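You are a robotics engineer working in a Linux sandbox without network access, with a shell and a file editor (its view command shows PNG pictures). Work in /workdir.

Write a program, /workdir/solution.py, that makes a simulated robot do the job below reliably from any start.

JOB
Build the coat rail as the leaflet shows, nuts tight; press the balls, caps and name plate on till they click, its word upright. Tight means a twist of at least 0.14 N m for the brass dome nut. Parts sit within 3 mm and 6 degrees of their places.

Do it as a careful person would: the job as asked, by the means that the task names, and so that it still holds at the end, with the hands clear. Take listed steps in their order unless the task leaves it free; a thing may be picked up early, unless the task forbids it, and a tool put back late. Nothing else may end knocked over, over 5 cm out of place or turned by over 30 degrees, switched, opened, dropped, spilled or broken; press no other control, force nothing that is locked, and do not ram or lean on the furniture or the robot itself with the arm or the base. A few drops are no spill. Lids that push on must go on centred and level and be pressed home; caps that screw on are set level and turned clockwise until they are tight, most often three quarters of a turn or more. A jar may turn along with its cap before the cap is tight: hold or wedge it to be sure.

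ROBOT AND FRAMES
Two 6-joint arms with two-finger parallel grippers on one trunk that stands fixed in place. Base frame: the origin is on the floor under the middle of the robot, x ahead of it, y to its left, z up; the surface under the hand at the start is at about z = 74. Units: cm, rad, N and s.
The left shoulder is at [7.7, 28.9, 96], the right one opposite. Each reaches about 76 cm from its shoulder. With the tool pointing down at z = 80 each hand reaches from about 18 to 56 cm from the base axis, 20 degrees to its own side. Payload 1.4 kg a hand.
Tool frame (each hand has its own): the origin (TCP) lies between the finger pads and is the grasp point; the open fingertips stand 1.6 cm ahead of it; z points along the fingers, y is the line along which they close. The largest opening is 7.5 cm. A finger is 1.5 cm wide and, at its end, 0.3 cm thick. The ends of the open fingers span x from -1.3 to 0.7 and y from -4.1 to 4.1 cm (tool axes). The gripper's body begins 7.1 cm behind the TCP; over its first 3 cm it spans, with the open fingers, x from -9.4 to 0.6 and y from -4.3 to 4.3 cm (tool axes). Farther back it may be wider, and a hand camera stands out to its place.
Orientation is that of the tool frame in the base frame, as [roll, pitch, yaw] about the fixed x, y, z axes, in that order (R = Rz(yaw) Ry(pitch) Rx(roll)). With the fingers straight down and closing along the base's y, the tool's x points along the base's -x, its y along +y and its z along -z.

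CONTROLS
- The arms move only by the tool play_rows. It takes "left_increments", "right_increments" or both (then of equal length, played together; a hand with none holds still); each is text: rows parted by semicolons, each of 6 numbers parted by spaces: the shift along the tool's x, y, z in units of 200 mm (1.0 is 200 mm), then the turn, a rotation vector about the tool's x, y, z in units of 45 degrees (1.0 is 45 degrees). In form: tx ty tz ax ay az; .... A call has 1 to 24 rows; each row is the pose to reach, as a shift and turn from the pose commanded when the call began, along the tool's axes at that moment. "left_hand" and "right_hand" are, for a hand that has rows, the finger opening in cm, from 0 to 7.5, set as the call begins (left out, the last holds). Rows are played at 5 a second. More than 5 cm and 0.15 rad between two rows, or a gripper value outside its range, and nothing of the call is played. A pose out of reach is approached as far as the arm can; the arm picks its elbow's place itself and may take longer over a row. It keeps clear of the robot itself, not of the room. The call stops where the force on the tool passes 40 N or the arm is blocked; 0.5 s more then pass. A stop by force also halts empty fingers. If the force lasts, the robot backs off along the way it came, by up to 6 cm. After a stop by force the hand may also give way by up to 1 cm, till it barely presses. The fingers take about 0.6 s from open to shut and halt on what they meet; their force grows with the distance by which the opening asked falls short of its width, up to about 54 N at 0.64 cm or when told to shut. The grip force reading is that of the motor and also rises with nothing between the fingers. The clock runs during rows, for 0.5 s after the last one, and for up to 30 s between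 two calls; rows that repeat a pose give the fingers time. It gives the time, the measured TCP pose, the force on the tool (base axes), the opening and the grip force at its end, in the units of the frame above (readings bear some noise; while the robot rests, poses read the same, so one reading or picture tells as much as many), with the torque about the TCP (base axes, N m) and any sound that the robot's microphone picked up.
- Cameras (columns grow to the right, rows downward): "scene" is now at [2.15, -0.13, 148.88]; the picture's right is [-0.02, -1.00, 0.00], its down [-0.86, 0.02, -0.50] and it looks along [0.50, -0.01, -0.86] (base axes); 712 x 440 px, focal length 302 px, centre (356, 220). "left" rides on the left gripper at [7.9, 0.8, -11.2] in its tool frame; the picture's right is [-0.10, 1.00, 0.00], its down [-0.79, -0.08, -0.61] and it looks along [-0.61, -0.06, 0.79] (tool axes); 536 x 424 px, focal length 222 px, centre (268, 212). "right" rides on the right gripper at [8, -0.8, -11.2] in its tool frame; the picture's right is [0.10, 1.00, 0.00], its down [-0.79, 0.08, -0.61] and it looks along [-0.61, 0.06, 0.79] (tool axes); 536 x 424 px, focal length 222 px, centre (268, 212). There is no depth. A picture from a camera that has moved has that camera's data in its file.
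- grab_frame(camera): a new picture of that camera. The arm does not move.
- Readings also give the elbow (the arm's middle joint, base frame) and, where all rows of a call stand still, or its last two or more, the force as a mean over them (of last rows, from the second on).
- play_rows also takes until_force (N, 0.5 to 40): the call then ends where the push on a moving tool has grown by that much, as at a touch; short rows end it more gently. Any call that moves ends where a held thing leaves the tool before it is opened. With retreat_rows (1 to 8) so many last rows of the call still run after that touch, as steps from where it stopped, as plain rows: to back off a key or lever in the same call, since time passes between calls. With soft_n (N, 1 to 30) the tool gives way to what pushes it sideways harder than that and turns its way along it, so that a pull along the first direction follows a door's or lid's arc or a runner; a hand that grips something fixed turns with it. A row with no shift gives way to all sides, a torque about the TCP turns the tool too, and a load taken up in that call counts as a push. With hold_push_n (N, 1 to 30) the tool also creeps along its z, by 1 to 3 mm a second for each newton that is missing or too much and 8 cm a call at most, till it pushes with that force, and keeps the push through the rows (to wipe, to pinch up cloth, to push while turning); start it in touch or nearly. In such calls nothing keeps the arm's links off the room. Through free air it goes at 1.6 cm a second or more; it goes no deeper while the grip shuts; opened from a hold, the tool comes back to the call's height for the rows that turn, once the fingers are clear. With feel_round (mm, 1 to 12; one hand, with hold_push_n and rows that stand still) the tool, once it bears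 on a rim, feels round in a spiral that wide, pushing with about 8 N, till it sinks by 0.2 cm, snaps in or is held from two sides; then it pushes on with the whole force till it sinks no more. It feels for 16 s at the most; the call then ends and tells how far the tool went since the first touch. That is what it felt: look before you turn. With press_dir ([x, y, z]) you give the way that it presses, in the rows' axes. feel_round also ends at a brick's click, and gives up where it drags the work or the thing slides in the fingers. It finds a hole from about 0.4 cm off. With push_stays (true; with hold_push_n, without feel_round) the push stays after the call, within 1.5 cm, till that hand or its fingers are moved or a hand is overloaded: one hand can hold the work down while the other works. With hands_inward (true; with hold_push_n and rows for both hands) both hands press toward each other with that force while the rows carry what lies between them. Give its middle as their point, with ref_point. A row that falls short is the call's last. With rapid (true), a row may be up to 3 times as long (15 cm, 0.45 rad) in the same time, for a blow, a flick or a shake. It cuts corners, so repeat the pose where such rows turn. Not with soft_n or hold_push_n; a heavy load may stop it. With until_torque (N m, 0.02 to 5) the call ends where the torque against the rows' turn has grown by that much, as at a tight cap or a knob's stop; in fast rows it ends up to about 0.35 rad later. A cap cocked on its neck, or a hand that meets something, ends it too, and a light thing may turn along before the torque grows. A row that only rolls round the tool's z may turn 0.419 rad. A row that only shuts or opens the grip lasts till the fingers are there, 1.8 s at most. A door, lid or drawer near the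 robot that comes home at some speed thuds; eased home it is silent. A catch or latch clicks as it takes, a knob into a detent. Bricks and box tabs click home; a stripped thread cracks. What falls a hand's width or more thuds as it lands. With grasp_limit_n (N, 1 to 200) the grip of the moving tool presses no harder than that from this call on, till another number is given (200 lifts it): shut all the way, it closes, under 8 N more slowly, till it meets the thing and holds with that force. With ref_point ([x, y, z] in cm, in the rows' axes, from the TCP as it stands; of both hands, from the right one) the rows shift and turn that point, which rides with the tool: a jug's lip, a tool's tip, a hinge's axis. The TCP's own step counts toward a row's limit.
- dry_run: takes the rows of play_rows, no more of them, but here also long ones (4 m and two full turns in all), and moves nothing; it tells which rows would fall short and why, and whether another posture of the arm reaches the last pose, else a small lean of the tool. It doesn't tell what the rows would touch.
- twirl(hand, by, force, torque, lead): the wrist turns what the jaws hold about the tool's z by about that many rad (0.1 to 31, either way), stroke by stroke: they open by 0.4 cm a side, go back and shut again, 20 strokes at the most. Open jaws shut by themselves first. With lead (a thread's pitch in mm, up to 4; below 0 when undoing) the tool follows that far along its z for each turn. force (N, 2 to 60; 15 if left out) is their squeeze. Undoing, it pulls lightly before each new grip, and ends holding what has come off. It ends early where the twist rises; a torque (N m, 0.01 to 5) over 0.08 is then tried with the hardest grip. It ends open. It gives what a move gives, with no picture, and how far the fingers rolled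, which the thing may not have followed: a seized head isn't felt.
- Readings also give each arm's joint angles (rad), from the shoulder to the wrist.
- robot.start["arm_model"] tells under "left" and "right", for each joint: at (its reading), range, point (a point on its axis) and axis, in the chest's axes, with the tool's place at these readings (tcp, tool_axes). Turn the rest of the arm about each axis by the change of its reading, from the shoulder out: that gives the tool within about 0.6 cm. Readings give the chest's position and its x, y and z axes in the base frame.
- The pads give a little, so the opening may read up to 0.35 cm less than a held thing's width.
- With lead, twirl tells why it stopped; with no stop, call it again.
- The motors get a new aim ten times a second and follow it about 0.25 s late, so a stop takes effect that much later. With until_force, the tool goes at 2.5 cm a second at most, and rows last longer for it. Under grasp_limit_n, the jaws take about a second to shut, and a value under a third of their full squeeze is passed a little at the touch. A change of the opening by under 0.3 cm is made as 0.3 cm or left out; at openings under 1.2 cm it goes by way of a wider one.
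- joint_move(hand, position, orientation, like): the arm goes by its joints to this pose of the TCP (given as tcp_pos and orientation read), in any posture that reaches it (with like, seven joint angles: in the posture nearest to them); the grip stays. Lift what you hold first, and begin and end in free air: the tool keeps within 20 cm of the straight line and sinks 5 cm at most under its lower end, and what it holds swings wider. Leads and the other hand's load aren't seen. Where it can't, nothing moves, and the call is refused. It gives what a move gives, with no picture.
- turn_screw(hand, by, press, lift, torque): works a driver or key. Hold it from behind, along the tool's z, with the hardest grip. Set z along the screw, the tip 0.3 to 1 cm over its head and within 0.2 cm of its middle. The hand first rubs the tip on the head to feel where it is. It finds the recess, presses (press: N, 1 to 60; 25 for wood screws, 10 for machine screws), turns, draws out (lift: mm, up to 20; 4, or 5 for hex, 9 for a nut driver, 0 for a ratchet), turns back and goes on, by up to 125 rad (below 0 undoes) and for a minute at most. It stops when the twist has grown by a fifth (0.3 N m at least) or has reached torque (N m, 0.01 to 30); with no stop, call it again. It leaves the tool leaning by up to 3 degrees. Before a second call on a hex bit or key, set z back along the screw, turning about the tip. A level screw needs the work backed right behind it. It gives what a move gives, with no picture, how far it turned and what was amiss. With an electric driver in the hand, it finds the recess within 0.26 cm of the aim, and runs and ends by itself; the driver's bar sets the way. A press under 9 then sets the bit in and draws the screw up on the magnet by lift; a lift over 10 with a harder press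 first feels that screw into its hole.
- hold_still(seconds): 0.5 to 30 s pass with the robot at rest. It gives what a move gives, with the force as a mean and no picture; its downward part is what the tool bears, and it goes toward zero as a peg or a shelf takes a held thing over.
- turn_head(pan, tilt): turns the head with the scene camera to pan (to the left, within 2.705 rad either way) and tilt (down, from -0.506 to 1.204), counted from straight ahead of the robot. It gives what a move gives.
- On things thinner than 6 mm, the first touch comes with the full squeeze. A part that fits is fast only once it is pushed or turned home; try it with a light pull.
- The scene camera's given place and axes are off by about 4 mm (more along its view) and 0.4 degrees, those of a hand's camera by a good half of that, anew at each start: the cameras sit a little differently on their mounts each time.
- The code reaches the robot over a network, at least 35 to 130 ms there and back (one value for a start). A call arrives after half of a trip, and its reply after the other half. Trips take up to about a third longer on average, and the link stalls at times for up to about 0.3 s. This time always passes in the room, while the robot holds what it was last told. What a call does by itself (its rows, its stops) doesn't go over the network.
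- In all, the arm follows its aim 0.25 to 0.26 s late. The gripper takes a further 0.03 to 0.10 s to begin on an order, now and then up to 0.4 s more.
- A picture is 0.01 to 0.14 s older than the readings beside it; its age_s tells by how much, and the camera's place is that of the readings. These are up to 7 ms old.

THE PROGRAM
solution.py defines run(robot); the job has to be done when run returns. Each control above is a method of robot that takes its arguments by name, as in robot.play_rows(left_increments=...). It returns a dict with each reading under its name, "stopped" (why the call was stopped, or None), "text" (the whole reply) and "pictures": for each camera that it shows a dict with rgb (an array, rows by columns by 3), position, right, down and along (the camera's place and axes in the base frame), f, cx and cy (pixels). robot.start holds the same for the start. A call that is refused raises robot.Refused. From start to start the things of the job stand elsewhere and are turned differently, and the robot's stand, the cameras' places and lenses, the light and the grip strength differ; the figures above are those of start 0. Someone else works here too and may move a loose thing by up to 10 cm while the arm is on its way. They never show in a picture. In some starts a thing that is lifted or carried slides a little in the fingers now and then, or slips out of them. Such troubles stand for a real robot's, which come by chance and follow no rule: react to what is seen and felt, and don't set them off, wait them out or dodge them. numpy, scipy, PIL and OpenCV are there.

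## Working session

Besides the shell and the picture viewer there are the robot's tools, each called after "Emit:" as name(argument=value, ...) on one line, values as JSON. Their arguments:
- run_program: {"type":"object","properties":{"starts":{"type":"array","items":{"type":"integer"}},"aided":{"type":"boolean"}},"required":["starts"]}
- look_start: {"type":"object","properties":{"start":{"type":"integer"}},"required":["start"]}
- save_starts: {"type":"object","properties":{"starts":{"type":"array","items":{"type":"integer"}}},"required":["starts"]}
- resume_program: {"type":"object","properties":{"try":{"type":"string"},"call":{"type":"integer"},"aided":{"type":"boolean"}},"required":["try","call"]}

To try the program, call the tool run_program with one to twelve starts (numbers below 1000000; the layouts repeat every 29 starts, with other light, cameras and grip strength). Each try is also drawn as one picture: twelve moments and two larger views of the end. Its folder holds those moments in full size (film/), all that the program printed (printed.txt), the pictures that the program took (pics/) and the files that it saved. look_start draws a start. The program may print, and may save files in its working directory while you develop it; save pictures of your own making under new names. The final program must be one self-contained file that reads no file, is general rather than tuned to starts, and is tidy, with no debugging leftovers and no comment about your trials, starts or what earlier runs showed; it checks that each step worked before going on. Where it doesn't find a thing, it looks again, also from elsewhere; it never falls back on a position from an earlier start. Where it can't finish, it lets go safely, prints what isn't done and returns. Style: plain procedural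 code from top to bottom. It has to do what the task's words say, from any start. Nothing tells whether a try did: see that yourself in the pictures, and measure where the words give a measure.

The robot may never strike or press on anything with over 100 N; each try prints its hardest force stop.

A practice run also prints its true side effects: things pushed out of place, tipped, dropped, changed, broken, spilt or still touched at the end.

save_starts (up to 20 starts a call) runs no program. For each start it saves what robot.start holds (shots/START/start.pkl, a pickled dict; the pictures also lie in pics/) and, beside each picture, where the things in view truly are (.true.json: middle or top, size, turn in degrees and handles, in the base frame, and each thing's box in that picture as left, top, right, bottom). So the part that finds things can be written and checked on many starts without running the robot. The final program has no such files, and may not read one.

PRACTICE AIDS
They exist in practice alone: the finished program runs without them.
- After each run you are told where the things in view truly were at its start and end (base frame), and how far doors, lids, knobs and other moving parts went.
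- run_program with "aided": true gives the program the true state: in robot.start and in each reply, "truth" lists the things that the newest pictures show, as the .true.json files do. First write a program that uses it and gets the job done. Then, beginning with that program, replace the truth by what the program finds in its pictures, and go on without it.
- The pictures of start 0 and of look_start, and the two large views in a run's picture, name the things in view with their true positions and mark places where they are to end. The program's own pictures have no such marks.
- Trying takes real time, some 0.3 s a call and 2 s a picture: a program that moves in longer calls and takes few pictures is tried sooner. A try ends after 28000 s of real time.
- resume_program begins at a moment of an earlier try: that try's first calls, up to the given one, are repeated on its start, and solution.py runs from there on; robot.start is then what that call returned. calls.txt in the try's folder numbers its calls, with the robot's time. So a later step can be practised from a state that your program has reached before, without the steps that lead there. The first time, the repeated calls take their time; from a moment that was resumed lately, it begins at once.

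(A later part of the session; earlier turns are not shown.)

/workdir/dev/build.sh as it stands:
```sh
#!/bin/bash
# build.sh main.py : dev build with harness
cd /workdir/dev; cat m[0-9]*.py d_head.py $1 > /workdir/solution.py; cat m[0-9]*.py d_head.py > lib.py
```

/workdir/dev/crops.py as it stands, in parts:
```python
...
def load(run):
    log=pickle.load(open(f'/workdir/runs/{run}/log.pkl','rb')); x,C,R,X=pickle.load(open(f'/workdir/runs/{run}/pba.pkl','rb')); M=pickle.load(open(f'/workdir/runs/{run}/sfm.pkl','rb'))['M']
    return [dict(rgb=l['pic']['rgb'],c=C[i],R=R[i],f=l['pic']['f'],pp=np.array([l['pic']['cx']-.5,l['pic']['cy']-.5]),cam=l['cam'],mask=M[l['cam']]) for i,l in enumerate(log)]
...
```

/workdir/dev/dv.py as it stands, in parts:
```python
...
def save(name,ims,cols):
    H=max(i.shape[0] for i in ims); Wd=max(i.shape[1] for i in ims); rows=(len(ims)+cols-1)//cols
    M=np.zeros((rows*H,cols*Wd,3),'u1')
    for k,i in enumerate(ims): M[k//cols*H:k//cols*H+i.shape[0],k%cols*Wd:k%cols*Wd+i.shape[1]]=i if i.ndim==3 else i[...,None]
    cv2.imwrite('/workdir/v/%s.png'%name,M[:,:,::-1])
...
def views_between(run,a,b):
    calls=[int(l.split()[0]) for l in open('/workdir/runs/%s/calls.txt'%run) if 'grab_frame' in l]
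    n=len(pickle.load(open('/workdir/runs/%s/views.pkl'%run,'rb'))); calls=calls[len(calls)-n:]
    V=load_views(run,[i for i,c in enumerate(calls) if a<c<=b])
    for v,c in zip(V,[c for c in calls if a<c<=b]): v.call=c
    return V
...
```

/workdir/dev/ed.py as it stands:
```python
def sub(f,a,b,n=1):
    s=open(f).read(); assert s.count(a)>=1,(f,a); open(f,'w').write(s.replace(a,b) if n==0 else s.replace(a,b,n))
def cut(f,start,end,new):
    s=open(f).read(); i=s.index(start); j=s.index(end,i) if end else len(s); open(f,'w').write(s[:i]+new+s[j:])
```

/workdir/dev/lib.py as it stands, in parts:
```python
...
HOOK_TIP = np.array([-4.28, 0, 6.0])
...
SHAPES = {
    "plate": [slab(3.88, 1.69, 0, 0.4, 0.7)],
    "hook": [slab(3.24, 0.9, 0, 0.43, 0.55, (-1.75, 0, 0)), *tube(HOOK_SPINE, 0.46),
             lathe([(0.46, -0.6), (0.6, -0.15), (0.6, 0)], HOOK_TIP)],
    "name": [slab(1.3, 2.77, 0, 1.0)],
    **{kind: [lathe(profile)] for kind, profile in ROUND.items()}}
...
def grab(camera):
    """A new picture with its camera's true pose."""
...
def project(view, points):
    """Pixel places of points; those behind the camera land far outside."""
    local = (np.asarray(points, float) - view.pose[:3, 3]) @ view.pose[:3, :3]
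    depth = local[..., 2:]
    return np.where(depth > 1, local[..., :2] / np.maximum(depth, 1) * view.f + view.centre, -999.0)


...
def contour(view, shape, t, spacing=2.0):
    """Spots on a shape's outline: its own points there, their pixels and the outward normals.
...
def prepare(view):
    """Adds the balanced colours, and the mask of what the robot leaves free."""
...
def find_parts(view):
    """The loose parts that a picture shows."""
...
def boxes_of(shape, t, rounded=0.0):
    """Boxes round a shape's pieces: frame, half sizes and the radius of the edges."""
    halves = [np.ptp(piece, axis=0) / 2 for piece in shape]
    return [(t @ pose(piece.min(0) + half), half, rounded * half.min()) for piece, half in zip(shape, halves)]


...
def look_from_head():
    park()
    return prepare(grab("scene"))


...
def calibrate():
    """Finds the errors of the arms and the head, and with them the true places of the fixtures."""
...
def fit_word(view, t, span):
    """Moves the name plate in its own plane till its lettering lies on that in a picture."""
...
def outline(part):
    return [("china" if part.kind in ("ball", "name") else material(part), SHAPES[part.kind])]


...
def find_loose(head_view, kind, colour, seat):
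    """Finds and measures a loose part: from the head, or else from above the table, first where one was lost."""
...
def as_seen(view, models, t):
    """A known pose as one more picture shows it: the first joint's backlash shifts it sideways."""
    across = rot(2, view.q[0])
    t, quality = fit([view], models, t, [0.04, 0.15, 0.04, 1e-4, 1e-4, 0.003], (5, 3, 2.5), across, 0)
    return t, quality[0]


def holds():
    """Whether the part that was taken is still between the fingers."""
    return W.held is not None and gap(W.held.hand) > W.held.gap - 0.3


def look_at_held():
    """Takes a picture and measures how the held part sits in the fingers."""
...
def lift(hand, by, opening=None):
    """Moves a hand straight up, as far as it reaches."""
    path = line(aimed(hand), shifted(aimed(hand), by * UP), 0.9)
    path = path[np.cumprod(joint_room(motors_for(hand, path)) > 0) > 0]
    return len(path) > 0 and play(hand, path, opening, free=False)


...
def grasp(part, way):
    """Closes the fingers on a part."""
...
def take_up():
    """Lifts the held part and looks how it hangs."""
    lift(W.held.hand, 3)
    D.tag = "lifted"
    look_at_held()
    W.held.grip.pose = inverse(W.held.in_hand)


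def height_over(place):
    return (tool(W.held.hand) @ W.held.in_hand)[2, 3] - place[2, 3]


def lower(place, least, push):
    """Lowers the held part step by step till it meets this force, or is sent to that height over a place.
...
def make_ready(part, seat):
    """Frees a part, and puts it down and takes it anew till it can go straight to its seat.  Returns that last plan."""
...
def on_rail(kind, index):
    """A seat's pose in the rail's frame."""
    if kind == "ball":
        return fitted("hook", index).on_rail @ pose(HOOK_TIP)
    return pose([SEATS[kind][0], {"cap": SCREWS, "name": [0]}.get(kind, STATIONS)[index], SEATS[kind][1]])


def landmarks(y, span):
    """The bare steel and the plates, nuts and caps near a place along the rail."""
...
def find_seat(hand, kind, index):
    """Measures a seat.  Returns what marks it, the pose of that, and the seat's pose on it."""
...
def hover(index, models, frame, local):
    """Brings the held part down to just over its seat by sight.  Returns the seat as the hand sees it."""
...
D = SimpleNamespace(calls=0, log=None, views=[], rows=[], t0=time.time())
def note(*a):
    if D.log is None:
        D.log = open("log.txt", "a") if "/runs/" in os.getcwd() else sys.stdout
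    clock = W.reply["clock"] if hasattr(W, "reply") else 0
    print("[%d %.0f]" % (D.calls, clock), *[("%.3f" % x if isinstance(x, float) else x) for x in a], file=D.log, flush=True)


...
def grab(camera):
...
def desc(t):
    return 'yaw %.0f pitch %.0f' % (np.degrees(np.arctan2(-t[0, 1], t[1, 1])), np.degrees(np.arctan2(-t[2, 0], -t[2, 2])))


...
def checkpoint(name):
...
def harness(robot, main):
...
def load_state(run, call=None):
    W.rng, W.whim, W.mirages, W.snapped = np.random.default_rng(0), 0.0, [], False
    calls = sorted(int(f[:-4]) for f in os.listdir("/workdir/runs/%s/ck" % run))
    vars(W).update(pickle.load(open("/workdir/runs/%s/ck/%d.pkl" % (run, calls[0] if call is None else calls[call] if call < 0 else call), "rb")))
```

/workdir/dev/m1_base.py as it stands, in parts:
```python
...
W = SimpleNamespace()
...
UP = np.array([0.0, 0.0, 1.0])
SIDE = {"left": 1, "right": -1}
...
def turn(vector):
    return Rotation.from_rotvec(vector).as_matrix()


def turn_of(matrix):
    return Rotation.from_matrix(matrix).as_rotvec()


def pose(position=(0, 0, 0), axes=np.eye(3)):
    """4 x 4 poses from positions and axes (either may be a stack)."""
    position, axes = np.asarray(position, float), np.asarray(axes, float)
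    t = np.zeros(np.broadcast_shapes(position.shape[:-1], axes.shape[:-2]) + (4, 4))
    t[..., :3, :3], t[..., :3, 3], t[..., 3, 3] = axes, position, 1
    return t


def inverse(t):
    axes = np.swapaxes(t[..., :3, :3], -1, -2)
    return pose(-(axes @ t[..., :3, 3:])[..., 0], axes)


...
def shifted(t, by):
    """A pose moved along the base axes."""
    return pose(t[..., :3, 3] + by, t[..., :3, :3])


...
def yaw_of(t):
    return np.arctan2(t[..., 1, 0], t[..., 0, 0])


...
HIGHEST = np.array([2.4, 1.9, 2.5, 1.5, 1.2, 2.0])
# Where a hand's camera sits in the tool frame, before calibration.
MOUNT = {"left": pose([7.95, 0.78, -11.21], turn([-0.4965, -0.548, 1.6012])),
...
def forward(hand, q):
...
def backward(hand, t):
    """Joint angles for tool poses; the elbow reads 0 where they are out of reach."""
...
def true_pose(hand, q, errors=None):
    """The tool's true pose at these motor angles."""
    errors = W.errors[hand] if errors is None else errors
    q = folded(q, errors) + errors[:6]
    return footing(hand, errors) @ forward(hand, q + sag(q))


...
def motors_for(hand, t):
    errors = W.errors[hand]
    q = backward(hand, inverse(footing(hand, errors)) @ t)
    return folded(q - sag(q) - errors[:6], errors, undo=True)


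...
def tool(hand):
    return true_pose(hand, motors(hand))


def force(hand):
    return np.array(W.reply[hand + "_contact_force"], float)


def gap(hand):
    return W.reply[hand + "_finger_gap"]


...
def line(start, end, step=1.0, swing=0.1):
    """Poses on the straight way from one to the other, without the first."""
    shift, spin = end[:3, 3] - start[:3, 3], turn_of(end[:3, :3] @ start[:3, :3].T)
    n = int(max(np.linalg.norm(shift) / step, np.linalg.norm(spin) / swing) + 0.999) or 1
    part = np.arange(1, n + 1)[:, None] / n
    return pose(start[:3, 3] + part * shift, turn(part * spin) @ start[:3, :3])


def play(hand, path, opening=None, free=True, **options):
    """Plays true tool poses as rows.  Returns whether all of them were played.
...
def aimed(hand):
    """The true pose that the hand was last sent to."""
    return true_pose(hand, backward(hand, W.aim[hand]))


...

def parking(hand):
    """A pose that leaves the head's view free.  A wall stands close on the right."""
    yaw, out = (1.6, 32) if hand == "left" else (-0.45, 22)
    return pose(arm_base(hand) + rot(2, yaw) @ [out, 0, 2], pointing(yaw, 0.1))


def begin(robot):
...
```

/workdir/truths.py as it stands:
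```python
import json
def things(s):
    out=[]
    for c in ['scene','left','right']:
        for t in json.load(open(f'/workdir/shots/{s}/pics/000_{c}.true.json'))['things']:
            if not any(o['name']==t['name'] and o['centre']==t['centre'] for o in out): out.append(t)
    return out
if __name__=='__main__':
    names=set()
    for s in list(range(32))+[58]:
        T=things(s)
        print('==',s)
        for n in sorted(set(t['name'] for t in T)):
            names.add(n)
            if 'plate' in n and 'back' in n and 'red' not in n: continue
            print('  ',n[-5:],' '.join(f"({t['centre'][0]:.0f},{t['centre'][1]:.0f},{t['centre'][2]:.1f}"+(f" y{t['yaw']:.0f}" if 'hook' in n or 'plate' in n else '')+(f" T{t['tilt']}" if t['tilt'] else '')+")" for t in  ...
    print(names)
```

```bash
cd /workdir/dev; cat dv.py t55.py sv.py; cat m4_colour.py; python3 t55.py 032 name
```

```text
from lib import *
def rect(v,T,ax,ay,rx,ry,sc=30,gam=.6,off=(0,0,0),grid=1):
    """picture redrawn on a plane of frame T; ax -> columns, ay -> rows (vectors in T)"""
    a,b=np.meshgrid(np.arange(rx[0],rx[1],1/sc),np.arange(ry[0],ry[1],1/sc))
    P=apply(T,(a[...,None]*np.array(ax,float)+b[...,None]*np.array(ay,float)+off).reshape(-1,3)).reshape(a.shape+(3,))
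    im=(255*(sample(v.rgb,project(v,P),cv2.INTER_CUBIC)/255.)**gam).astype('u1').copy()
    o=im.copy()
    if grid:
      for x in np.arange(np.ceil(rx[0]),rx[1],grid):
        c=int(round((x-rx[0])*sc)); cv2.line(o,(c,0),(c,im.shape[0]),(255,0,0) if x==0 else (0,255,255),1)
        cv2.putText(im,'%g'%x,(c+1,10),0,.33,(255,0,0),1)
      for y in np.arange(np.ceil(ry[0]),ry[1],grid):
        c=int(round((y-ry[0])*sc)); cv2.line(o,(0,c),(im.shape[1],c),(255,0,0) if y==0 else (0,255,255),1)
        cv2.putText(im,'%g'%y,(1,c-1),0,.33,(255,0,0),1)
    return cv2.addWeighted(im,.75,o,.25,0)
def save(name,ims,cols):
    H=max(i.shape[0] for i in ims); Wd=max(i.shape[1] for i in ims); rows=(len(ims)+cols-1)//cols
    M=np.zeros((rows*H,cols*Wd,3),'u1')
    for k,i in enumerate(ims): M[k//cols*H:k//cols*H+i.shape[0],k%cols*Wd:k%cols*Wd+i.shape[1]]=i if i.ndim==3 else i[...,None]
    cv2.imwrite('/workdir/v/%s.png'%name,M[:,:,::-1])
def sview(pic):
    v=SimpleNamespace(camera='scene',rgb=pic['rgb'],f=pic['f'],centre=np.array([pic['cx'],pic['cy']])-.5)
    v.given=v.pose=pose(pic['position'],Rotation.from_matrix(np.c_[pic['right'],pic['down'],pic['along']]).as_matrix()); return v
from importlib.machinery import SourceFileLoader
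things=SourceFileLoader('t','/workdir/truths.py').load_module().things
def old_views(run):
    out=[]
    for e in pickle.load(open('/workdir/runs/%s/log.pkl'%run,'rb')):
        v=sview(e['pic']); v.camera=e['cam']; v.tag=e.get('tag')
        if v.camera!='scene':
            W.reply=e['read']; v.q=motors(v.camera); v.gap=gap(v.camera); v.tool=true_pose(v.camera,v.q); v.pose=v.tool@mount(v.camera)
        out.append(v)
    return out
def crop(v,c,half=2.2,n=200,gam=.8,grid=0):
    d=unit(np.array(c)-v.pose[:3,3]); r=unit(np.cross(d,UP)); dn=np.cross(d,r)
    return rect(v,pose(c,np.c_[r,dn,d]),[1,0,0],[0,1,0],(-half,half),(-half,half),sc=n/2/half,gam=gam,grid=grid)
COL=dict(plate=(255,255,255),hook=(255,0,255),nut=(255,0,0),ball=(0,0,255),cap=(0,255,0),name=(255,128,0))
def draw(v,parts,sc=3,box=None,fix=True):
    im=cv2.resize(v.rgb,None,fx=sc,fy=sc,interpolation=cv2.INTER_CUBIC); allp=[]
    L=[(SHAPES[p.kind],p.pose,COL[p.kind],'%.2f'%getattr(p,'score',0)) for p in parts]
    if fix: L+=[([slab(*JIG,-2.4,-1.8)],W.rail,(0,255,255),''),([slab(*RACK,-.6,0)],W.rack,(0,255,255),''),([slab(*BOARD,-.9,0)],W.board,(0,255,255),''),([SHEET],W.leaflet,(0,255,255),'')]
    for sh,t,c,txt in L:
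        px=contour(v,sh,t,1)[1]
        for p in px: cv2.circle(im,tuple(np.round((p+.5)*sc-.5).astype(int)),0,c,1)
        if len(px):
            cv2.putText(im,txt,tuple((px.max(0)*sc).astype(int)),0,.35,c,1); allp.append(px)
    allp=np.concatenate(allp); lo=np.maximum(allp.min(0)-12,0)*sc; hi=(allp.max(0)+12)*sc
    return im[int(lo[1]):int(hi[1]),int(lo[0]):int(hi[0])]
def load21(s):
    run='021_start%s'%s; load_state(run,999); V=load_views(run)
    for v in V:
        if v.camera=='scene': v.pose=head_pose(v,W.head_error)
        else: v.tool=true_pose(v.camera,v.q); v.pose=v.tool@mount(v.camera)
    return V
def views_between(run,a,b):
    calls=[int(l.split()[0]) for l in open('/workdir/runs/%s/calls.txt'%run) if 'grab_frame' in l]
    n=len(pickle.load(open('/workdir/runs/%s/views.pkl'%run,'rb'))); calls=calls[len(calls)-n:]
    V=load_views(run,[i for i,c in enumerate(calls) if a<c<=b])
    for v,c in zip(V,[c for c in calls if a<c<=b]): v.call=c
    return V
def over_img(v,models,t,sc=2,box=(0,20,536,300)):
    im=cv2.resize((255*(v.rgb/255.)**.75).astype('u1'),None,fx=sc,fy=sc,interpolation=cv2.INTER_CUBIC)
    for m,sh in models:
        for p in contour(v,sh,t,1.5)[1]: cv2.circle(im,tuple(np.round((p+.5)*sc-.5).astype(int)),0,(0,255,255),1)
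    return im[int(box[1]*sc):int(box[3]*sc),int(box[0]*sc):int(box[2]*sc)]
def ex_views(o):
    V=load_views(o['run'],o['ids']); load_state(o['run'])
    cks=sorted(int(f[:-4]) for f in os.listdir('/workdir/runs/%s/ck'%o['run'])); load_state(o['run'],max([c for c in cks if c<=o['call']] or cks[:1]))
    return [prepare(v) for v in V]
def ex_part(o):
    kind='plate' if o['mat'] in PLATES else o['mat']
    return SimpleNamespace(kind=kind,colour=o['mat'] if kind=='plate' else None,pose=pose(o['prior']-MIDDLE[kind]))
import re,glob,sys,numpy as np
kind=sys.argv[2]
for d in sorted(glob.glob('/workdir/runs/%s_start*'%sys.argv[1])):
    L=open(d+'/log.txt').read()
    for m in re.finditer(r'hover ([^\n]*)\n[^\n]*CHECKPOINT hover %s (\d) call (\d+)[^\n]*\n(.*?)(?=\n[^\n]*(?:held|rail|TROUBLE))'%kind,L,re.S):
        T=re.findall(r'tap (\d+) (-?[\d.]+) \[([^\]]*)\]',m[4]); P=re.findall(r'push \[([^\]]*)\] F \[([^\]]*)\]',m[4])
        print(d.split('/')[-1][4:],m[2],m[3],m[1].split(']')[-1],'taps',len(T),'h',' '.join(t[1].replace('0.','.') for t in T[:3]+T[3:][-2:]),'at',np.array(T[-1][2].split(),float)[:2].round(2) if T else '', 'push %d F%.0f'%(len(P),float(P[-1][1].split()[2])) if P else '','SNAP' if 'snap' in m[4] else '')
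"""sv.py run tagfilter scale cols [crop x0,y0,x1,y1] : montage of a run's pictures"""
from dv import *
run=sys.argv[1]; sel=sys.argv[2].split(','); sc=float(sys.argv[3]); cols=int(sys.argv[4])
box=[int(a) for a in sys.argv[5].split(',')] if len(sys.argv)>5 else None
ims=[]
for v in load_views(run):
    if sel==['all'] or v.tag in sel or str(v.n) in sel:
        im=v.rgb if box is None else v.rgb[box[1]:box[3],box[0]:box[2]]
        im=cv2.resize((255*(im/255.)**.75).astype('u1'),None,fx=sc,fy=sc,interpolation=cv2.INTER_CUBIC if sc>1 else cv2.INTER_AREA)
        cv2.putText(im,'%d %s'%(v.n,v.tag),(3,14),0,.5,(255,255,0),1); ims.append(im)
save('a',ims,cols)


# ----------------------------------------------------------------- colours

# The back plates as the leaflet sets them on the rail, from the left.
PLATES = ("red", "yellow", "green", "blue")


def ramp(x, low, high):
    return np.clip((x - low) / (high - low), 0, 1)


def table_colour(view):
    """The picture's colour of the grey table top."""
    centre = [48, 10, TABLE] if view.camera == "scene" else view.pose[:3, 3] * [1, 1, 0] + [5, 0, TABLE]
    pixels = project(view, level_grid(pose(centre), 20, 45, 0.7))
    seen = sample(unhidden(view), pixels, cv2.INTER_NEAREST) > 0
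    rgb = sample(view.rgb, pixels)[seen].astype(float)
    top = rgb.max(1)
    return np.median(rgb[(top - rgb.min(1) < 0.22 * top) & (top > 65) & (top < 175)], 0)


def balanced(view):
    """The picture with white as neutral and the table's brightness as 1."""
    return (view.rgb / (table_colour(view) * [1.075, 1.03, 1])).astype(np.float32)


def likeness(kind, rgb):
    """How well balanced colours suit a material, from 0 to 1."""
    hue, strength, value = np.moveaxis(cv2.cvtColor(rgb.reshape(1, -1, 3), cv2.COLOR_RGB2HSV).reshape(rgb.shape), -1, 0)
    if kind == "table":
        return ramp(strength, 0.2, 0.14) * ramp(np.abs(value - 1), 0.35, 0.25) * ramp(rgb[..., 2] - rgb[..., 0], 0, 0.03)
    if kind in ("ball", "name"):
        return ramp(strength, 0.2, 0.1) * ramp(value, 1.15, 1.4)
    if kind == "china":
        warm = ramp(rgb[..., 0] - rgb[..., 2], -0.01, 0.04) * ramp(value, 0.55, 0.8)
        return ramp(strength, 0.3, 0.2) * np.maximum(warm, ramp(value, 1.15, 1.4))
    if kind == "steel":
        return ramp(strength, 0.3, 0.18) * ramp(value, 0.3, 0.5)
    if kind == "hook":
        return ramp(value, 0.7, 0.35) * ramp(strength * value, 0.2, 0.12)
    middle, width, least = {"wood": (31, 6, 0.12), "nut": (44, 10, 0.2), "cap": (18, 9, 0.3), "red": (0, 12, 0.25),
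                            "yellow": (44, 8, 0.25), "green": (126, 40, 0.2), "blue": (217, 25, 0.3)}[kind]
    return ramp(np.abs((hue - middle + 180) % 360 - 180), width + 1.5, width - 1.5) * ramp(strength, least, least + 0.1)
start11 0 1618  0.531 yaw -90 pitch 19 taps 1 h -.07 at [-0.04 -0.09] push 5 F23 SNAP
start12 0 1599  0.464 yaw -0 pitch 0 taps 16 h .39 .40 .40 .40 .38 at [ 0.16 -0.23]  
start12 0 1671  0.462 yaw -0 pitch 0 taps 16 h .42 .16 .47 .44 .41 at [ 0.12 -0.29]  
start12 0 1750  0.449 yaw 0 pitch 0 taps 16 h .48 .17 .44 .39 .45 at [ 0.21 -0.25]  
start12 0 1909  0.461 yaw -0 pitch -0 taps 16 h .45 .48 .50 .43 .48 at [ 0.3  -0.14]  
start12 0 1972  0.466 yaw -0 pitch -0 taps 16 h .51 .19 .48 .42 .45 at [ 0.35 -0.27]  
start12 0 2043  0.465 yaw 0 pitch -0 taps 4 h .50 .52 .55 .22 at [-0.07  0.11] push 5 F20 SNAP
start13 0 1368  0.325 yaw 90 pitch 20 taps 16 h .52 .53 .52 .51 .50 at [ 0.15 -0.38]  
start13 0 1438  0.323 yaw 90 pitch 20 taps 16 h .50 .56 .56 .50 .51 at [ 0.24 -0.31]  
start13 0 1508  0.332 yaw 90 pitch 20 taps 16 h .43 .49 .45 .48 .48 at [ 0.16 -0.33]  
start13 0 1617  0.315 yaw 90 pitch 23 taps 16 h .57 .62 .56 .53 .55 at [ 0.09 -0.38]  
start13 0 1680  0.330 yaw 90 pitch 20 taps 16 h .41 .44 .42 .38 .44 at [ 0.18 -0.36]  
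start13 0 1750  0.347 yaw 90 pitch 19 taps 16 h .42 .41 .39 .40 .45 at [ 0.22 -0.26]  
start13 0 1859  0.342 yaw 90 pitch 20 taps 16 h .47 .46 .43 .43 .43 at [ 0.13 -0.36]  
start13 0 1922  0.337 yaw 91 pitch 19 taps 16 h .42 .41 .42 .42 .41 at [ 0.16 -0.26]  
start13 0 1984  0.329 yaw 90 pitch 19 taps 16 h .48 .40 .50 .43 .41 at [ 0.07 -0.29]  
start13 0 2085  0.300 yaw 90 pitch 20 taps 16 h .38 .35 .36 .32 .34 at [ 0.13 -0.35]  
start13 0 2156  0.309 yaw 90 pitch 19 taps 16 h .32 .34 .37 .35 .29 at [ 0.07 -0.36]  
start13 0 2220  0.327 yaw 90 pitch 19 taps 16 h .33 .33 .35 .34 .32 at [ 0.16 -0.26]  
start13 0 2321  0.321 yaw 90 pitch 20 taps 16 h .48 .44 .47 .50 .52 at [ 0.12 -0.36]  
start13 0 2384  0.319 yaw 90 pitch 19 taps 16 h .48 .42 .48 .47 .44 at [ 0.2  -0.26]  
start13 0 2446  0.333 yaw 90 pitch 19 taps 16 h .40 .45 .46 .43 .49 at [ 0.24 -0.32]  
start13 0 2551  0.319 yaw 90 pitch 23 taps 13 h .52 .50 .46 .49 .12 at [-0.14 -0.23] push 8 F28 SNAP
start14 0 1509  0.548 yaw -90 pitch 19 taps 1 h .05 at [-0.03  0.02] push 3 F13 SNAP
start2 0 1848  0.343 yaw 89 pitch 20 taps 16 h .46 .43 .50 .47 .47 at [ 0.24 -0.39]  
start2 0 1910  0.345 yaw 90 pitch 20 taps 13 h .46 .49 .46 .50 .19 at [-0.07 -0.33] push 2 F16 SNAP
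start4 0 1472  0.507 yaw -90 pitch 19 taps 16 h .30 .34 .32 .31 .33 at [ 0.23 -0.44]  
start4 0 1543  0.493 yaw -90 pitch 18 taps 16 h .37 .35 .33 .32 .33 at [ 0.21 -0.28]  
start4 0 1606  0.499 yaw -90 pitch 18 taps 2 h .34 .04 at [-0.03  0.06] push 8 F26 SNAP
start5 0 2300  0.502 yaw -90 pitch 19 taps 16 h .30 .28 .22 .24 .30 at [ 0.17 -0.32]  
start5 0 2362  0.503 yaw -90 pitch 18 taps 1 h -.03 at [-0.02 -0.01] push 3 F18 SNAP
start6 0 1555  0.356 yaw 90 pitch 20 taps 16 h .42 .43 .43 .47 .40 at [ 0.3  -0.23]  
start6 0 1617  0.355 yaw 91 pitch 19 taps 16 h .54 .54 .52 .56 .49 at [ 0.22 -0.33]  
start6 0 1679  0.360 yaw 91 pitch 19 taps 16 h .39 .43 .43 .43 .43 at [ 0.33 -0.37]  
start6 0 1775  0.333 yaw 91 pitch 19 taps 16 h .32 .41 .30 .42 .38 at [ 0.28 -0.23]  
start6 0 1838  0.355 yaw 91 pitch 19 taps 16 h .42 .39 .39 .41 .32 at [ 0.23 -0.28]  
start6 0 1901  0.369 yaw 91 pitch 18 taps 16 h .42 .49 .49 .48 .46 at [ 0.22 -0.3 ]  
start6 0 1998  0.295 yaw 91 pitch 20 taps 16 h .35 .32 .37 .35 .36 at [ 0.23 -0.23]  
start6 0 2061  0.317 yaw 91 pitch 21 taps 16 h .39 .41 .41 .44 .35 at [ 0.2  -0.23]  
start6 0 2124  0.315 yaw 91 pitch 21 taps 16 h .45 .46 .39 .42 .43 at [ 0.26 -0.33]  
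start6 0 2219  0.431 yaw 0 pitch -0 taps 2 h .36 .06 at [-0.08  0.01] push 6 F23 SNAP
start7 0 1520  0.528 yaw -90 pitch 19 taps 16 h .32 .33 .29 .23 .28 at [ 0.21 -0.36]  
start7 0 1583  0.534 yaw -90 pitch 18 taps 16 h .31 .31 .26 .26 .26 at [ 0.21 -0.42]  
start7 0 1646  0.533 yaw -90 pitch 17 taps 1 h .02 at [-0.04  0.05] push 3 F19 SNAP
```

```bash
cd /workdir/dev; export OMP_NUM_THREADS=1 OPENBLAS_NUM_THREADS=1; cat > t56.py <<'E'
from dv import *
ims=[]
for run,call in (('032_start6',1555),('032_start13',1368),('032_start4',1472),('032_start12',1599)):
    load_state(run,call)
    V=views_between(run,call-3,call)
    v=prepare(V[-1]); part=W.held
    t=v.tool@part.in_hand
    fr,q=as_seen(v,landmarks(0,13),W.rail)
    im=cv2.resize((255*(v.rgb/255.)**.9).astype('u1'),None,fx=4,fy=4,interpolation=cv2.INTER_CUBIC)
    for col,(ms,tt) in (((255,0,0),(outline(part),t)),((0,255,255),(landmarks(0,13),fr))):
      for m,sh in ms:
        for p in contour(v,sh,tt,1.5)[1]: cv2.circle(im,tuple(np.round((p+.5)*4-.5).astype(int)),0,col,1)
    c=project(v,t[:3,3])*4
    x,y=int(c[0]),int(c[1])
    ims.append(im[max(y-260,0):y+200,max(x-380,0):x+380])
    print(run,q,fit_word(v,t,.4)[1],(inverse(t)@fit_word(v,t,.4)[0])[:3,3],yaw_of(inverse(t)@fit_word(v,t,.4)[0]))
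save('a',ims,2)
E
python3 t56.py
```

```text
032_start6 0.30191457002075733 0.801513364847704 [-0.004  0.013  0.   ] 0.0031780448593384486
032_start13 0.29739456974746586 0.819765511528453 [-0.006  0.003  0.   ] -0.00043867592427390147
032_start4 0.4599646984919322 0.7502413200860969 [-0.012 -0.023  0.   ] -0.003509620455013284
032_start12 0.4109520791485211 0.9124140027688586 [-0.007  0.005  0.   ] -0.00572469041682002
```

View /workdir/v/a.png

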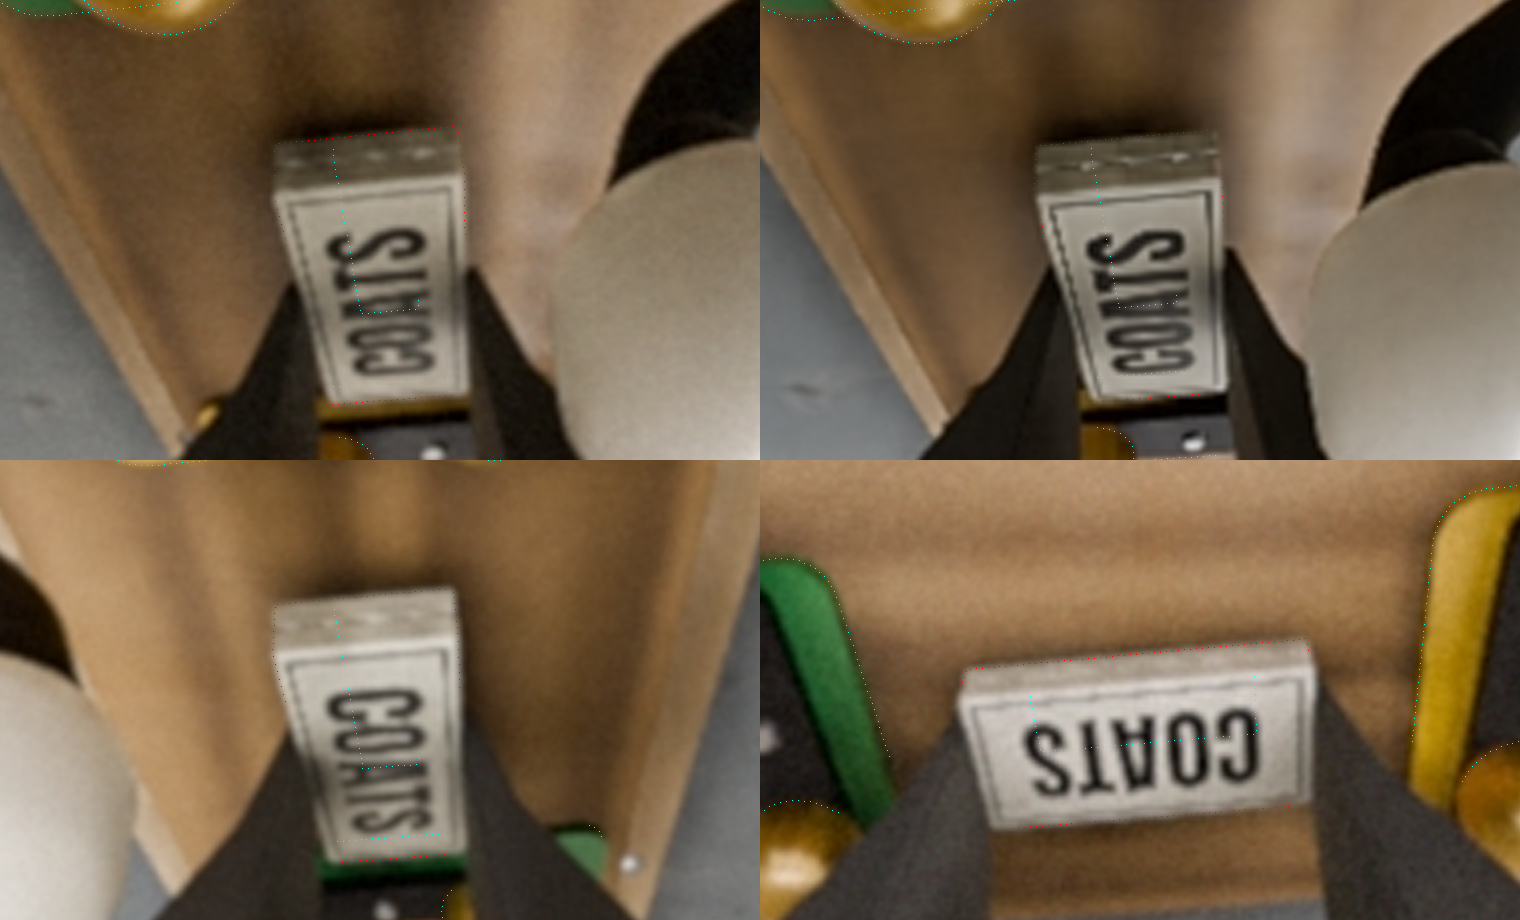

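```bash
cd /workdir/dev; export OMP_NUM_THREADS=1 OPENBLAS_NUM_THREADS=1; cat > t57.py <<'E'
from dv import *
import glob
def jac(hand,q):
    t=forward(hand,q); ts=forward(hand,q+1e-5*np.eye(6))
    return np.c_[(ts[:,:3,3]-t[:3,3])/100,turn_of(ts[:,:3,:3]@t[:3,:3].T)]/1e-5
for d in sorted(glob.glob('/workdir/runs/032_start*'))[:6]:
    R=pickle.load(open(d+'/rows.pkl','rb'))
    for H in SIDE:
        X=[];Y=[]
        for what,call,hand,kind,aim,rd,F,T in R:
            if hand!=H or what.startswith(('stroke','started')): continue
            q=backward(hand,rd); dq=backward(hand,aim)-q
            if np.abs(dq).max()>.3 or np.abs(dq).max()<1e-6: continue
            X.append(dq); Y.append(-jac(hand,q)@np.r_[F,T])
        X=np.array(X);Y=np.array(Y)
        out=[]
        for j in range(6):
            A=np.c_[X[:,j],np.ones(len(X))]; c=np.linalg.lstsq(A,Y[:,j],rcond=None)[0]
            out.append('%.0f(%.2f|%.2f|%.2f)'%(c[0],c[1],(A@c-Y[:,j]).std(),Y[:,j].std()))
        print(d[-7:],H,len(X),*out)
E
python3 t57.py; sed -n '/hover name 0 call 1368/,+22p' ../runs/032_start13/log.txt | cut -c1-150
```

```text
_start1 left 30 210(-0.16|0.64|0.96) 310(1.93|1.33|2.60) 76(1.43|1.08|1.16) 14(0.23|0.34|0.41) 13(-0.00|0.12|0.25) 10(0.02|0.04|0.06)
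_start1 right 27 349(0.11|0.91|1.41) 302(2.77|1.40|3.01) 39(2.78|1.13|1.18) 10(0.26|0.25|0.29) 13(0.01|0.10|0.38) 10(-0.02|0.05|0.08)
start11 left 44 227(-0.24|0.39|0.59) 341(1.06|0.87|2.64) 215(1.59|1.15|1.62) 9(0.14|0.35|0.36) 13(-0.07|0.12|0.18) 9(0.00|0.04|0.05)
start11 right 8 292(-0.11|0.22|0.34) 362(2.98|1.67|2.76) 131(0.49|1.09|1.58) 2(0.11|0.55|0.56) 6(0.14|0.05|0.06) 55(0.21|0.09|0.11)
start12 left 158 57(-0.05|0.31|0.33) 184(1.56|1.27|1.69) 33(1.88|1.03|1.06) 11(0.05|0.32|0.33) 13(-0.08|0.11|0.13) 3(0.02|0.04|0.04)
start12 right 6 372(-0.05|0.26|0.60) 271(2.66|1.02|1.69) 160(0.64|0.52|0.86) -84(-0.76|0.30|0.35) 3(0.23|0.05|0.06) -1(-0.04|0.04|0.04)
start13 left 293 22(0.13|0.35|0.35) 165(2.02|1.40|1.65) 31(1.65|0.87|0.92) 14(-0.01|0.31|0.35) 10(0.01|0.12|0.13) -1(0.00|0.07|0.07)
start13 right 12 -64(0.66|0.38|0.39) 263(2.96|1.54|2.25) 92(2.49|0.92|1.13) 16(0.24|0.40|0.41) 14(0.07|0.08|0.14) 11(0.00|0.06|0.06)
start14 left 45 -15(0.03|0.27|0.27) 236(2.08|1.07|1.74) 32(2.04|0.97|1.00) 26(0.22|0.29|0.36) 16(-0.07|0.11|0.12) -1(0.01|0.05|0.05)
start14 right 8 523(-0.05|0.61|1.22) 99(3.62|0.85|0.93) 38(2.17|0.39|0.45) 15(0.19|0.20|0.23) 16(-0.02|0.11|0.28) 19(0.03|0.05|0.06)
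_start2 left 63 109(-0.28|0.61|0.66) 292(1.60|1.32|2.35) 129(1.32|1.20|1.48) 11(-0.06|0.27|0.29) 15(-0.01|0.11|0.17) 3(-0.01|0.06|0.06)
_start2 right 11 255(0.82|0.37|0.59) 366(2.19|0.83|3.49) 174(1.99|1.10|1.56) 13(0.34|0.30|0.31) 10(0.09|0.07|0.16) 10(0.02|0.04|0.07)
[1368 2147] CHECKPOINT hover name 0 call 1368 cpu 142 real 3820
[1369 2148]    lower 0.200 [-0.038 -0.013  0.707] [0.  0.4 0.7]
[1370 2149]    lower 0.400 [-0.025  0.029  0.518] [ 0.9 -0.9  4.7]
[1370 2149]    tap 0 0.52 [-0.025  0.029  0.518] F [ 0.9 -0.9  4.7] T [-0.06 -0.01 -0.03] gap 2.480
[1372 2151]    lower 0.200 [-0.2    0.059  0.612] [-2.7  0.5  0.2]
[1373 2151]    lower 0.400 [-0.109  0.06   0.533] [-1.   1.1  0.9]
[1374 2152]    lower 0.600 [-0.095  0.049  0.508] [ 0.8 -0.4  5.7]
[1374 2152]    tap 1 0.53 [-0.095  0.049  0.508] F [ 0.8 -0.4  5.7] T [-0.13  0.01  0.01] gap 2.480
[1376 2154]    lower 0.200 [ 0.101 -0.091  0.572] [-0.8  0.8  0.8]
[1377 2155]    lower 0.400 [ 0.085 -0.123  0.517] [ 0.9 -0.5  4.7]
[1377 2155]    tap 2 0.52 [ 0.085 -0.123  0.517] F [ 0.9 -0.5  4.7] T [0.09 0.01 0.  ] gap 2.480
[1379 2157]    lower 0.200 [0.006 0.188 0.611] [-0.1  0.4  0.7]
[1380 2157]    lower 0.400 [0.014 0.137 0.516] [-1.7  1.3  3.1]
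[1381 2158]    lower 0.600 [0.037 0.179 0.491] [-0.6  0.4  4.4]
[1382 2159]    lower 0.800 [0.028 0.21  0.432] [ 0.  -1.   7.9]
[1382 2159]    tap 3 0.50 [0.028 0.21  0.432] F [ 0.  -1.   7.9] T [-0.1  -0.01  0.02] gap 2.480
[1384 2161]    lower 0.200 [-0.196 -0.112  0.506] [-0.1 -0.1  4.1]
[1385 2162]    lower 0.400 [-0.186 -0.112  0.466] [-0.3  0.5  8.5]
[1385 2162]    tap 4 0.55 [-0.186 -0.112  0.466] F [-0.3  0.5  8.5] T [-0.12 -0.07  0.01] gap 2.480
[1387 2164]    lower 0.200 [ 0.171 -0.054  0.483] [ 1.6 -1.6  8.1]
[1387 2164]    tap 5 0.56 [ 0.171 -0.054  0.483] F [ 1.6 -1.6  8.1] T [ 0.16 -0.02  0.02] gap 2.480
[1389 2166]    lower 0.200 [-0.2   0.2   0.51] [ 0.7 -1.6  5.6]
[1389 2166]    tap 6 0.53 [-0.2   0.2   0.51] F [ 0.7 -1.6  5.6] T [ 0.09 -0.1   0.04] gap 2.480
```

```bash
cd /workdir/dev; export OMP_NUM_THREADS=1 OPENBLAS_NUM_THREADS=1; cat > t57.py <<'E'
from dv import *
import glob
def jac(hand,q):
    t=forward(hand,q); ts=forward(hand,q+1e-5*np.eye(6))
    return np.c_[(ts[:,:3,3]-t[:3,3])/100,turn_of(ts[:,:3,:3]@t[:3,:3].T)]/1e-5
X=[];Y=[];FF=[]
for d in sorted(glob.glob('/workdir/runs/032_start*')):
    R=pickle.load(open(d+'/rows.pkl','rb'))
    for what,call,hand,kind,aim,rd,F,T in R:
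            if what.startswith(('stroke','started')): continue
            q=backward(hand,rd); dq=backward(hand,aim)-q
            if np.abs(dq).max()>.3 or np.abs(dq).max()<1e-6: continue
            X.append(dq); Y.append(-jac(hand,q)@np.r_[F,T]); FF.append(F)
X=np.array(X);Y=np.array(Y)
im=np.full((600,1500,3),255,'u1')
for j in range(6):
    ox,oy=j%3*500+250,j//3*300+150
    sx,sy=np.abs(X[:,j]).max(),np.abs(Y[:,j]).max()
    cv2.line(im,(ox-240,oy),(ox+240,oy),(200,200,200)); cv2.line(im,(ox,oy-140),(ox,oy+140),(200,200,200))
    for x,y in zip(X[:,j],Y[:,j]): cv2.circle(im,(int(ox+230*x/sx),int(oy-140*y/sy)),1,(0,0,200),-1)
    cv2.putText(im,'j%d dq %.3f tau %.2f'%(j,sx,sy),(ox-240,oy-120),0,.5,(0,0,0))
    print(j,np.polyfit(X[:,j],Y[:,j],1),1/np.polyfit(Y[:,j],X[:,j],1)[0])
save('a',[im],1)
E
python3 t57.py
```

```text
0 [118.863   0.068] 656.5747012717759
1 [230.423   1.925] 445.6534105992129
2 [44.892  1.774] 398.8795563219917
3 [12.118  0.043] 86.87197383593652
4 [14.175 -0.009] 26.08056349654939
5 [3.187 0.003] 68.81882569251164
```

View /workdir/v/a.png

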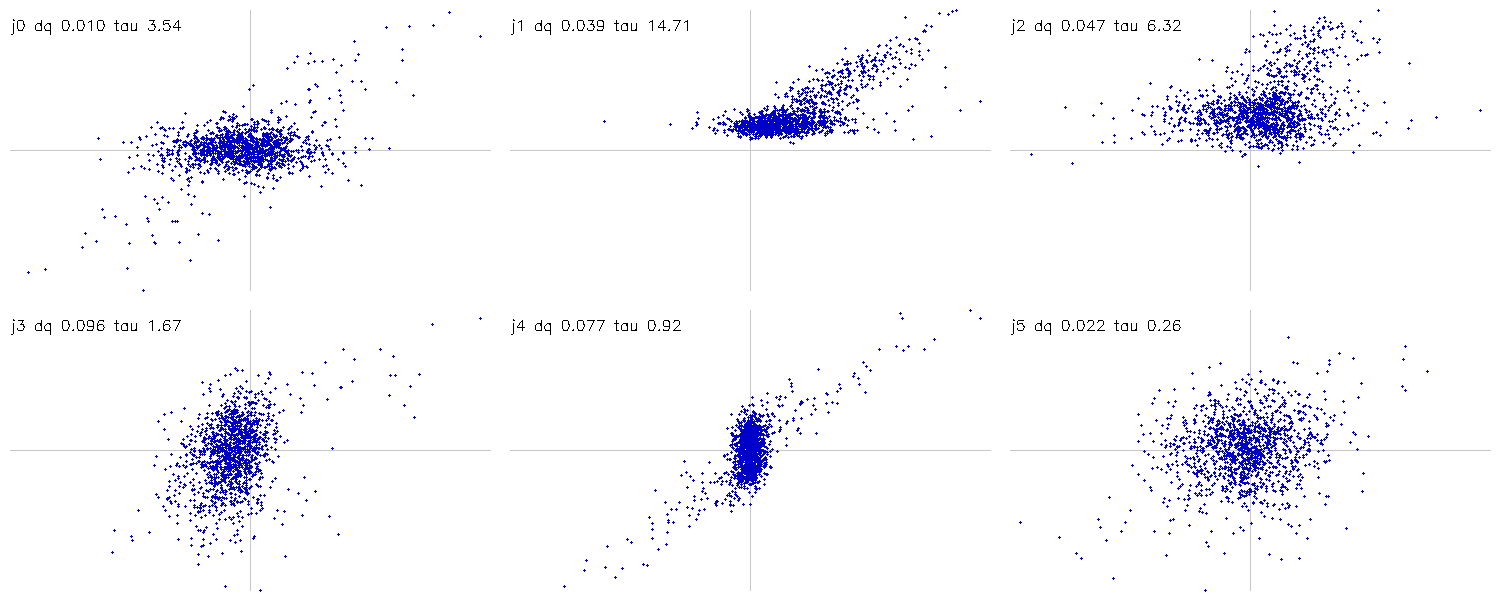

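```bash
cd /workdir/dev; export OMP_NUM_THREADS=1 OPENBLAS_NUM_THREADS=1
python3 - <<'E'
from ed import *
sub('m1_base.py','''def parking(hand):''','''def pushing(hand, t, push):
    """The pose to send a hand to, for its soft joints to hold the tool at t and to push with this force."""
    q = motors_for(hand, t)
    levers = (true_pose(hand, q + 0.01 * np.eye(6)) - true_pose(hand, q))[:, :3, 3]
    return true_pose(hand, q + levers @ push / STIFFNESS)


def parking(hand):''')
sub('m1_base.py','''# Where a hand's camera sits''','''STIFFNESS = np.array([330, 380, 250, 15, 12.5, 10])
# Where a hand's camera sits''')
E
cat > x11.py <<'E'

_fixed = fixed_boxes
def fixed_boxes():
    fake = []
    for i in range(4):
        h = W.rail @ on_rail("hook", i)
        fake += boxes_of(SHAPES["hook"], h, 0.8) + boxes_of(SHAPES["ball"], h @ pose(HOOK_TIP), 0.8) + boxes_of(SHAPES["nut"], W.rail @ on_rail("nut", i), 0.8)
    return _fixed() + (fake if getattr(D, "fake", 0) else [])


def catch(seat, sx, sy, f, n, pics):
    part, hand = W.held, W.held.hand
    grip = inverse(part.in_hand)
    tilt = turn([-0.04 * sy, 0.12 * sx, 0])
    out = seat[:3, :3] @ [sx, sy, 0]
    start = seat @ pose([0.35 * sx, 0.35 * sy, 0.8], tilt) @ grip
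    play(hand, [shifted(aimed(hand), 0.9 * UP), shifted(start, 0.3 * UP), start])
    play(hand, [start])
    h0 = lower(seat, -0.3, 2.5)
    def st(w):
        t = inverse(seat) @ tool(hand) @ part.in_hand
        note("   ", w, t[:3, 3] * [sx, sy, 1], turn_of(t[:3, :3]) * [-sy, sx, 1], "F", seat[:3, :3].T @ force(hand) * [sx, sy, 1])
    st("touch")
    t = tool(hand)
    for ks in ([0, 0.15, 0.3, 0.45], [0.6, 0.8, 1, 1]):
        play(hand, [pushing(hand, shifted(t, -k * 0.45 * out), -f * k * out - n * UP) for k in ks], free=False)
        st("drag")
    if pics: D.tag = "drag"; grab(hand)
    at = (tool(hand) @ part.in_hand)[:3, 3]
    flat = pose([at[0], at[1], at[2] - 0.2], seat[:3, :3]) @ grip
    play(hand, [pushing(hand, p, -0.7 * f * out - 4 * UP) for p in line(tool(hand), flat, 1, 0.04)], free=False)
    st("flat")
    t = tool(hand)
    play(hand, [pushing(hand, pose(t[:3, 3], flat[:3, :3]), -4 * UP)], free=False)
    st("rest")
    if pics: D.tag = "rest"; grab(hand)
    return height_over(seat)


def main(robot):
    begin(robot)
    calibrate()
    checkpoint("calibrated")
    D.fake = 1
    W.lost = W.rail[:3, 3]
    seat, view = W.rail @ on_rail("name", 0), look_from_head()
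    W.parts = find_parts(view)
    part = find_loose(view, "name", None, seat[:3, 3])
    way = make_ready(part, seat)
    marks = find_seat(way.hand, "name", 0)
    grasp(part, way)
    take_up()
    seat = hover(0, *marks)
    checkpoint("hover")
    hand = part.hand
    grip = inverse(part.in_hand)
    play(hand, [seat @ pose([0.4, 0.3, 0.8]) @ grip])
    top = lower(seat, -0.3, 3)
    note("TOP", top)
    rng = np.random.default_rng(int(W.rail[0, 3] * 100))
    k = 0
    for f, n in [(2.5, 2), (1.2, 1), (4, 2), (2.5, 0.5), (1.2, 2.5)]:
        for sx, sy in ((1, 1), (-1, 1), (-1, -1), (1, -1)):
            off = rng.uniform(-0.15, 0.15, 2)
            s = seat @ pose([*off, 0])
            note("TRIAL", f, n, sx, sy, off)
            h = catch(s, sx, sy, f, n, k < 4)
            note("RESULT", f, n, sx, sy, "h %.2f" % (h - top), (inverse(seat) @ tool(hand) @ part.in_hand)[:2, 3], desc(tool(hand)), W.snapped, gap(hand))
            k += 1
            if W.snapped or not holds():
                return
        lift(hand, 1); D.tag = "up"; look_at_held()
    lift(hand, 2)

def run(robot):
    harness(robot, main)
E
./build.sh x11.py
```

```text
(no output)
```

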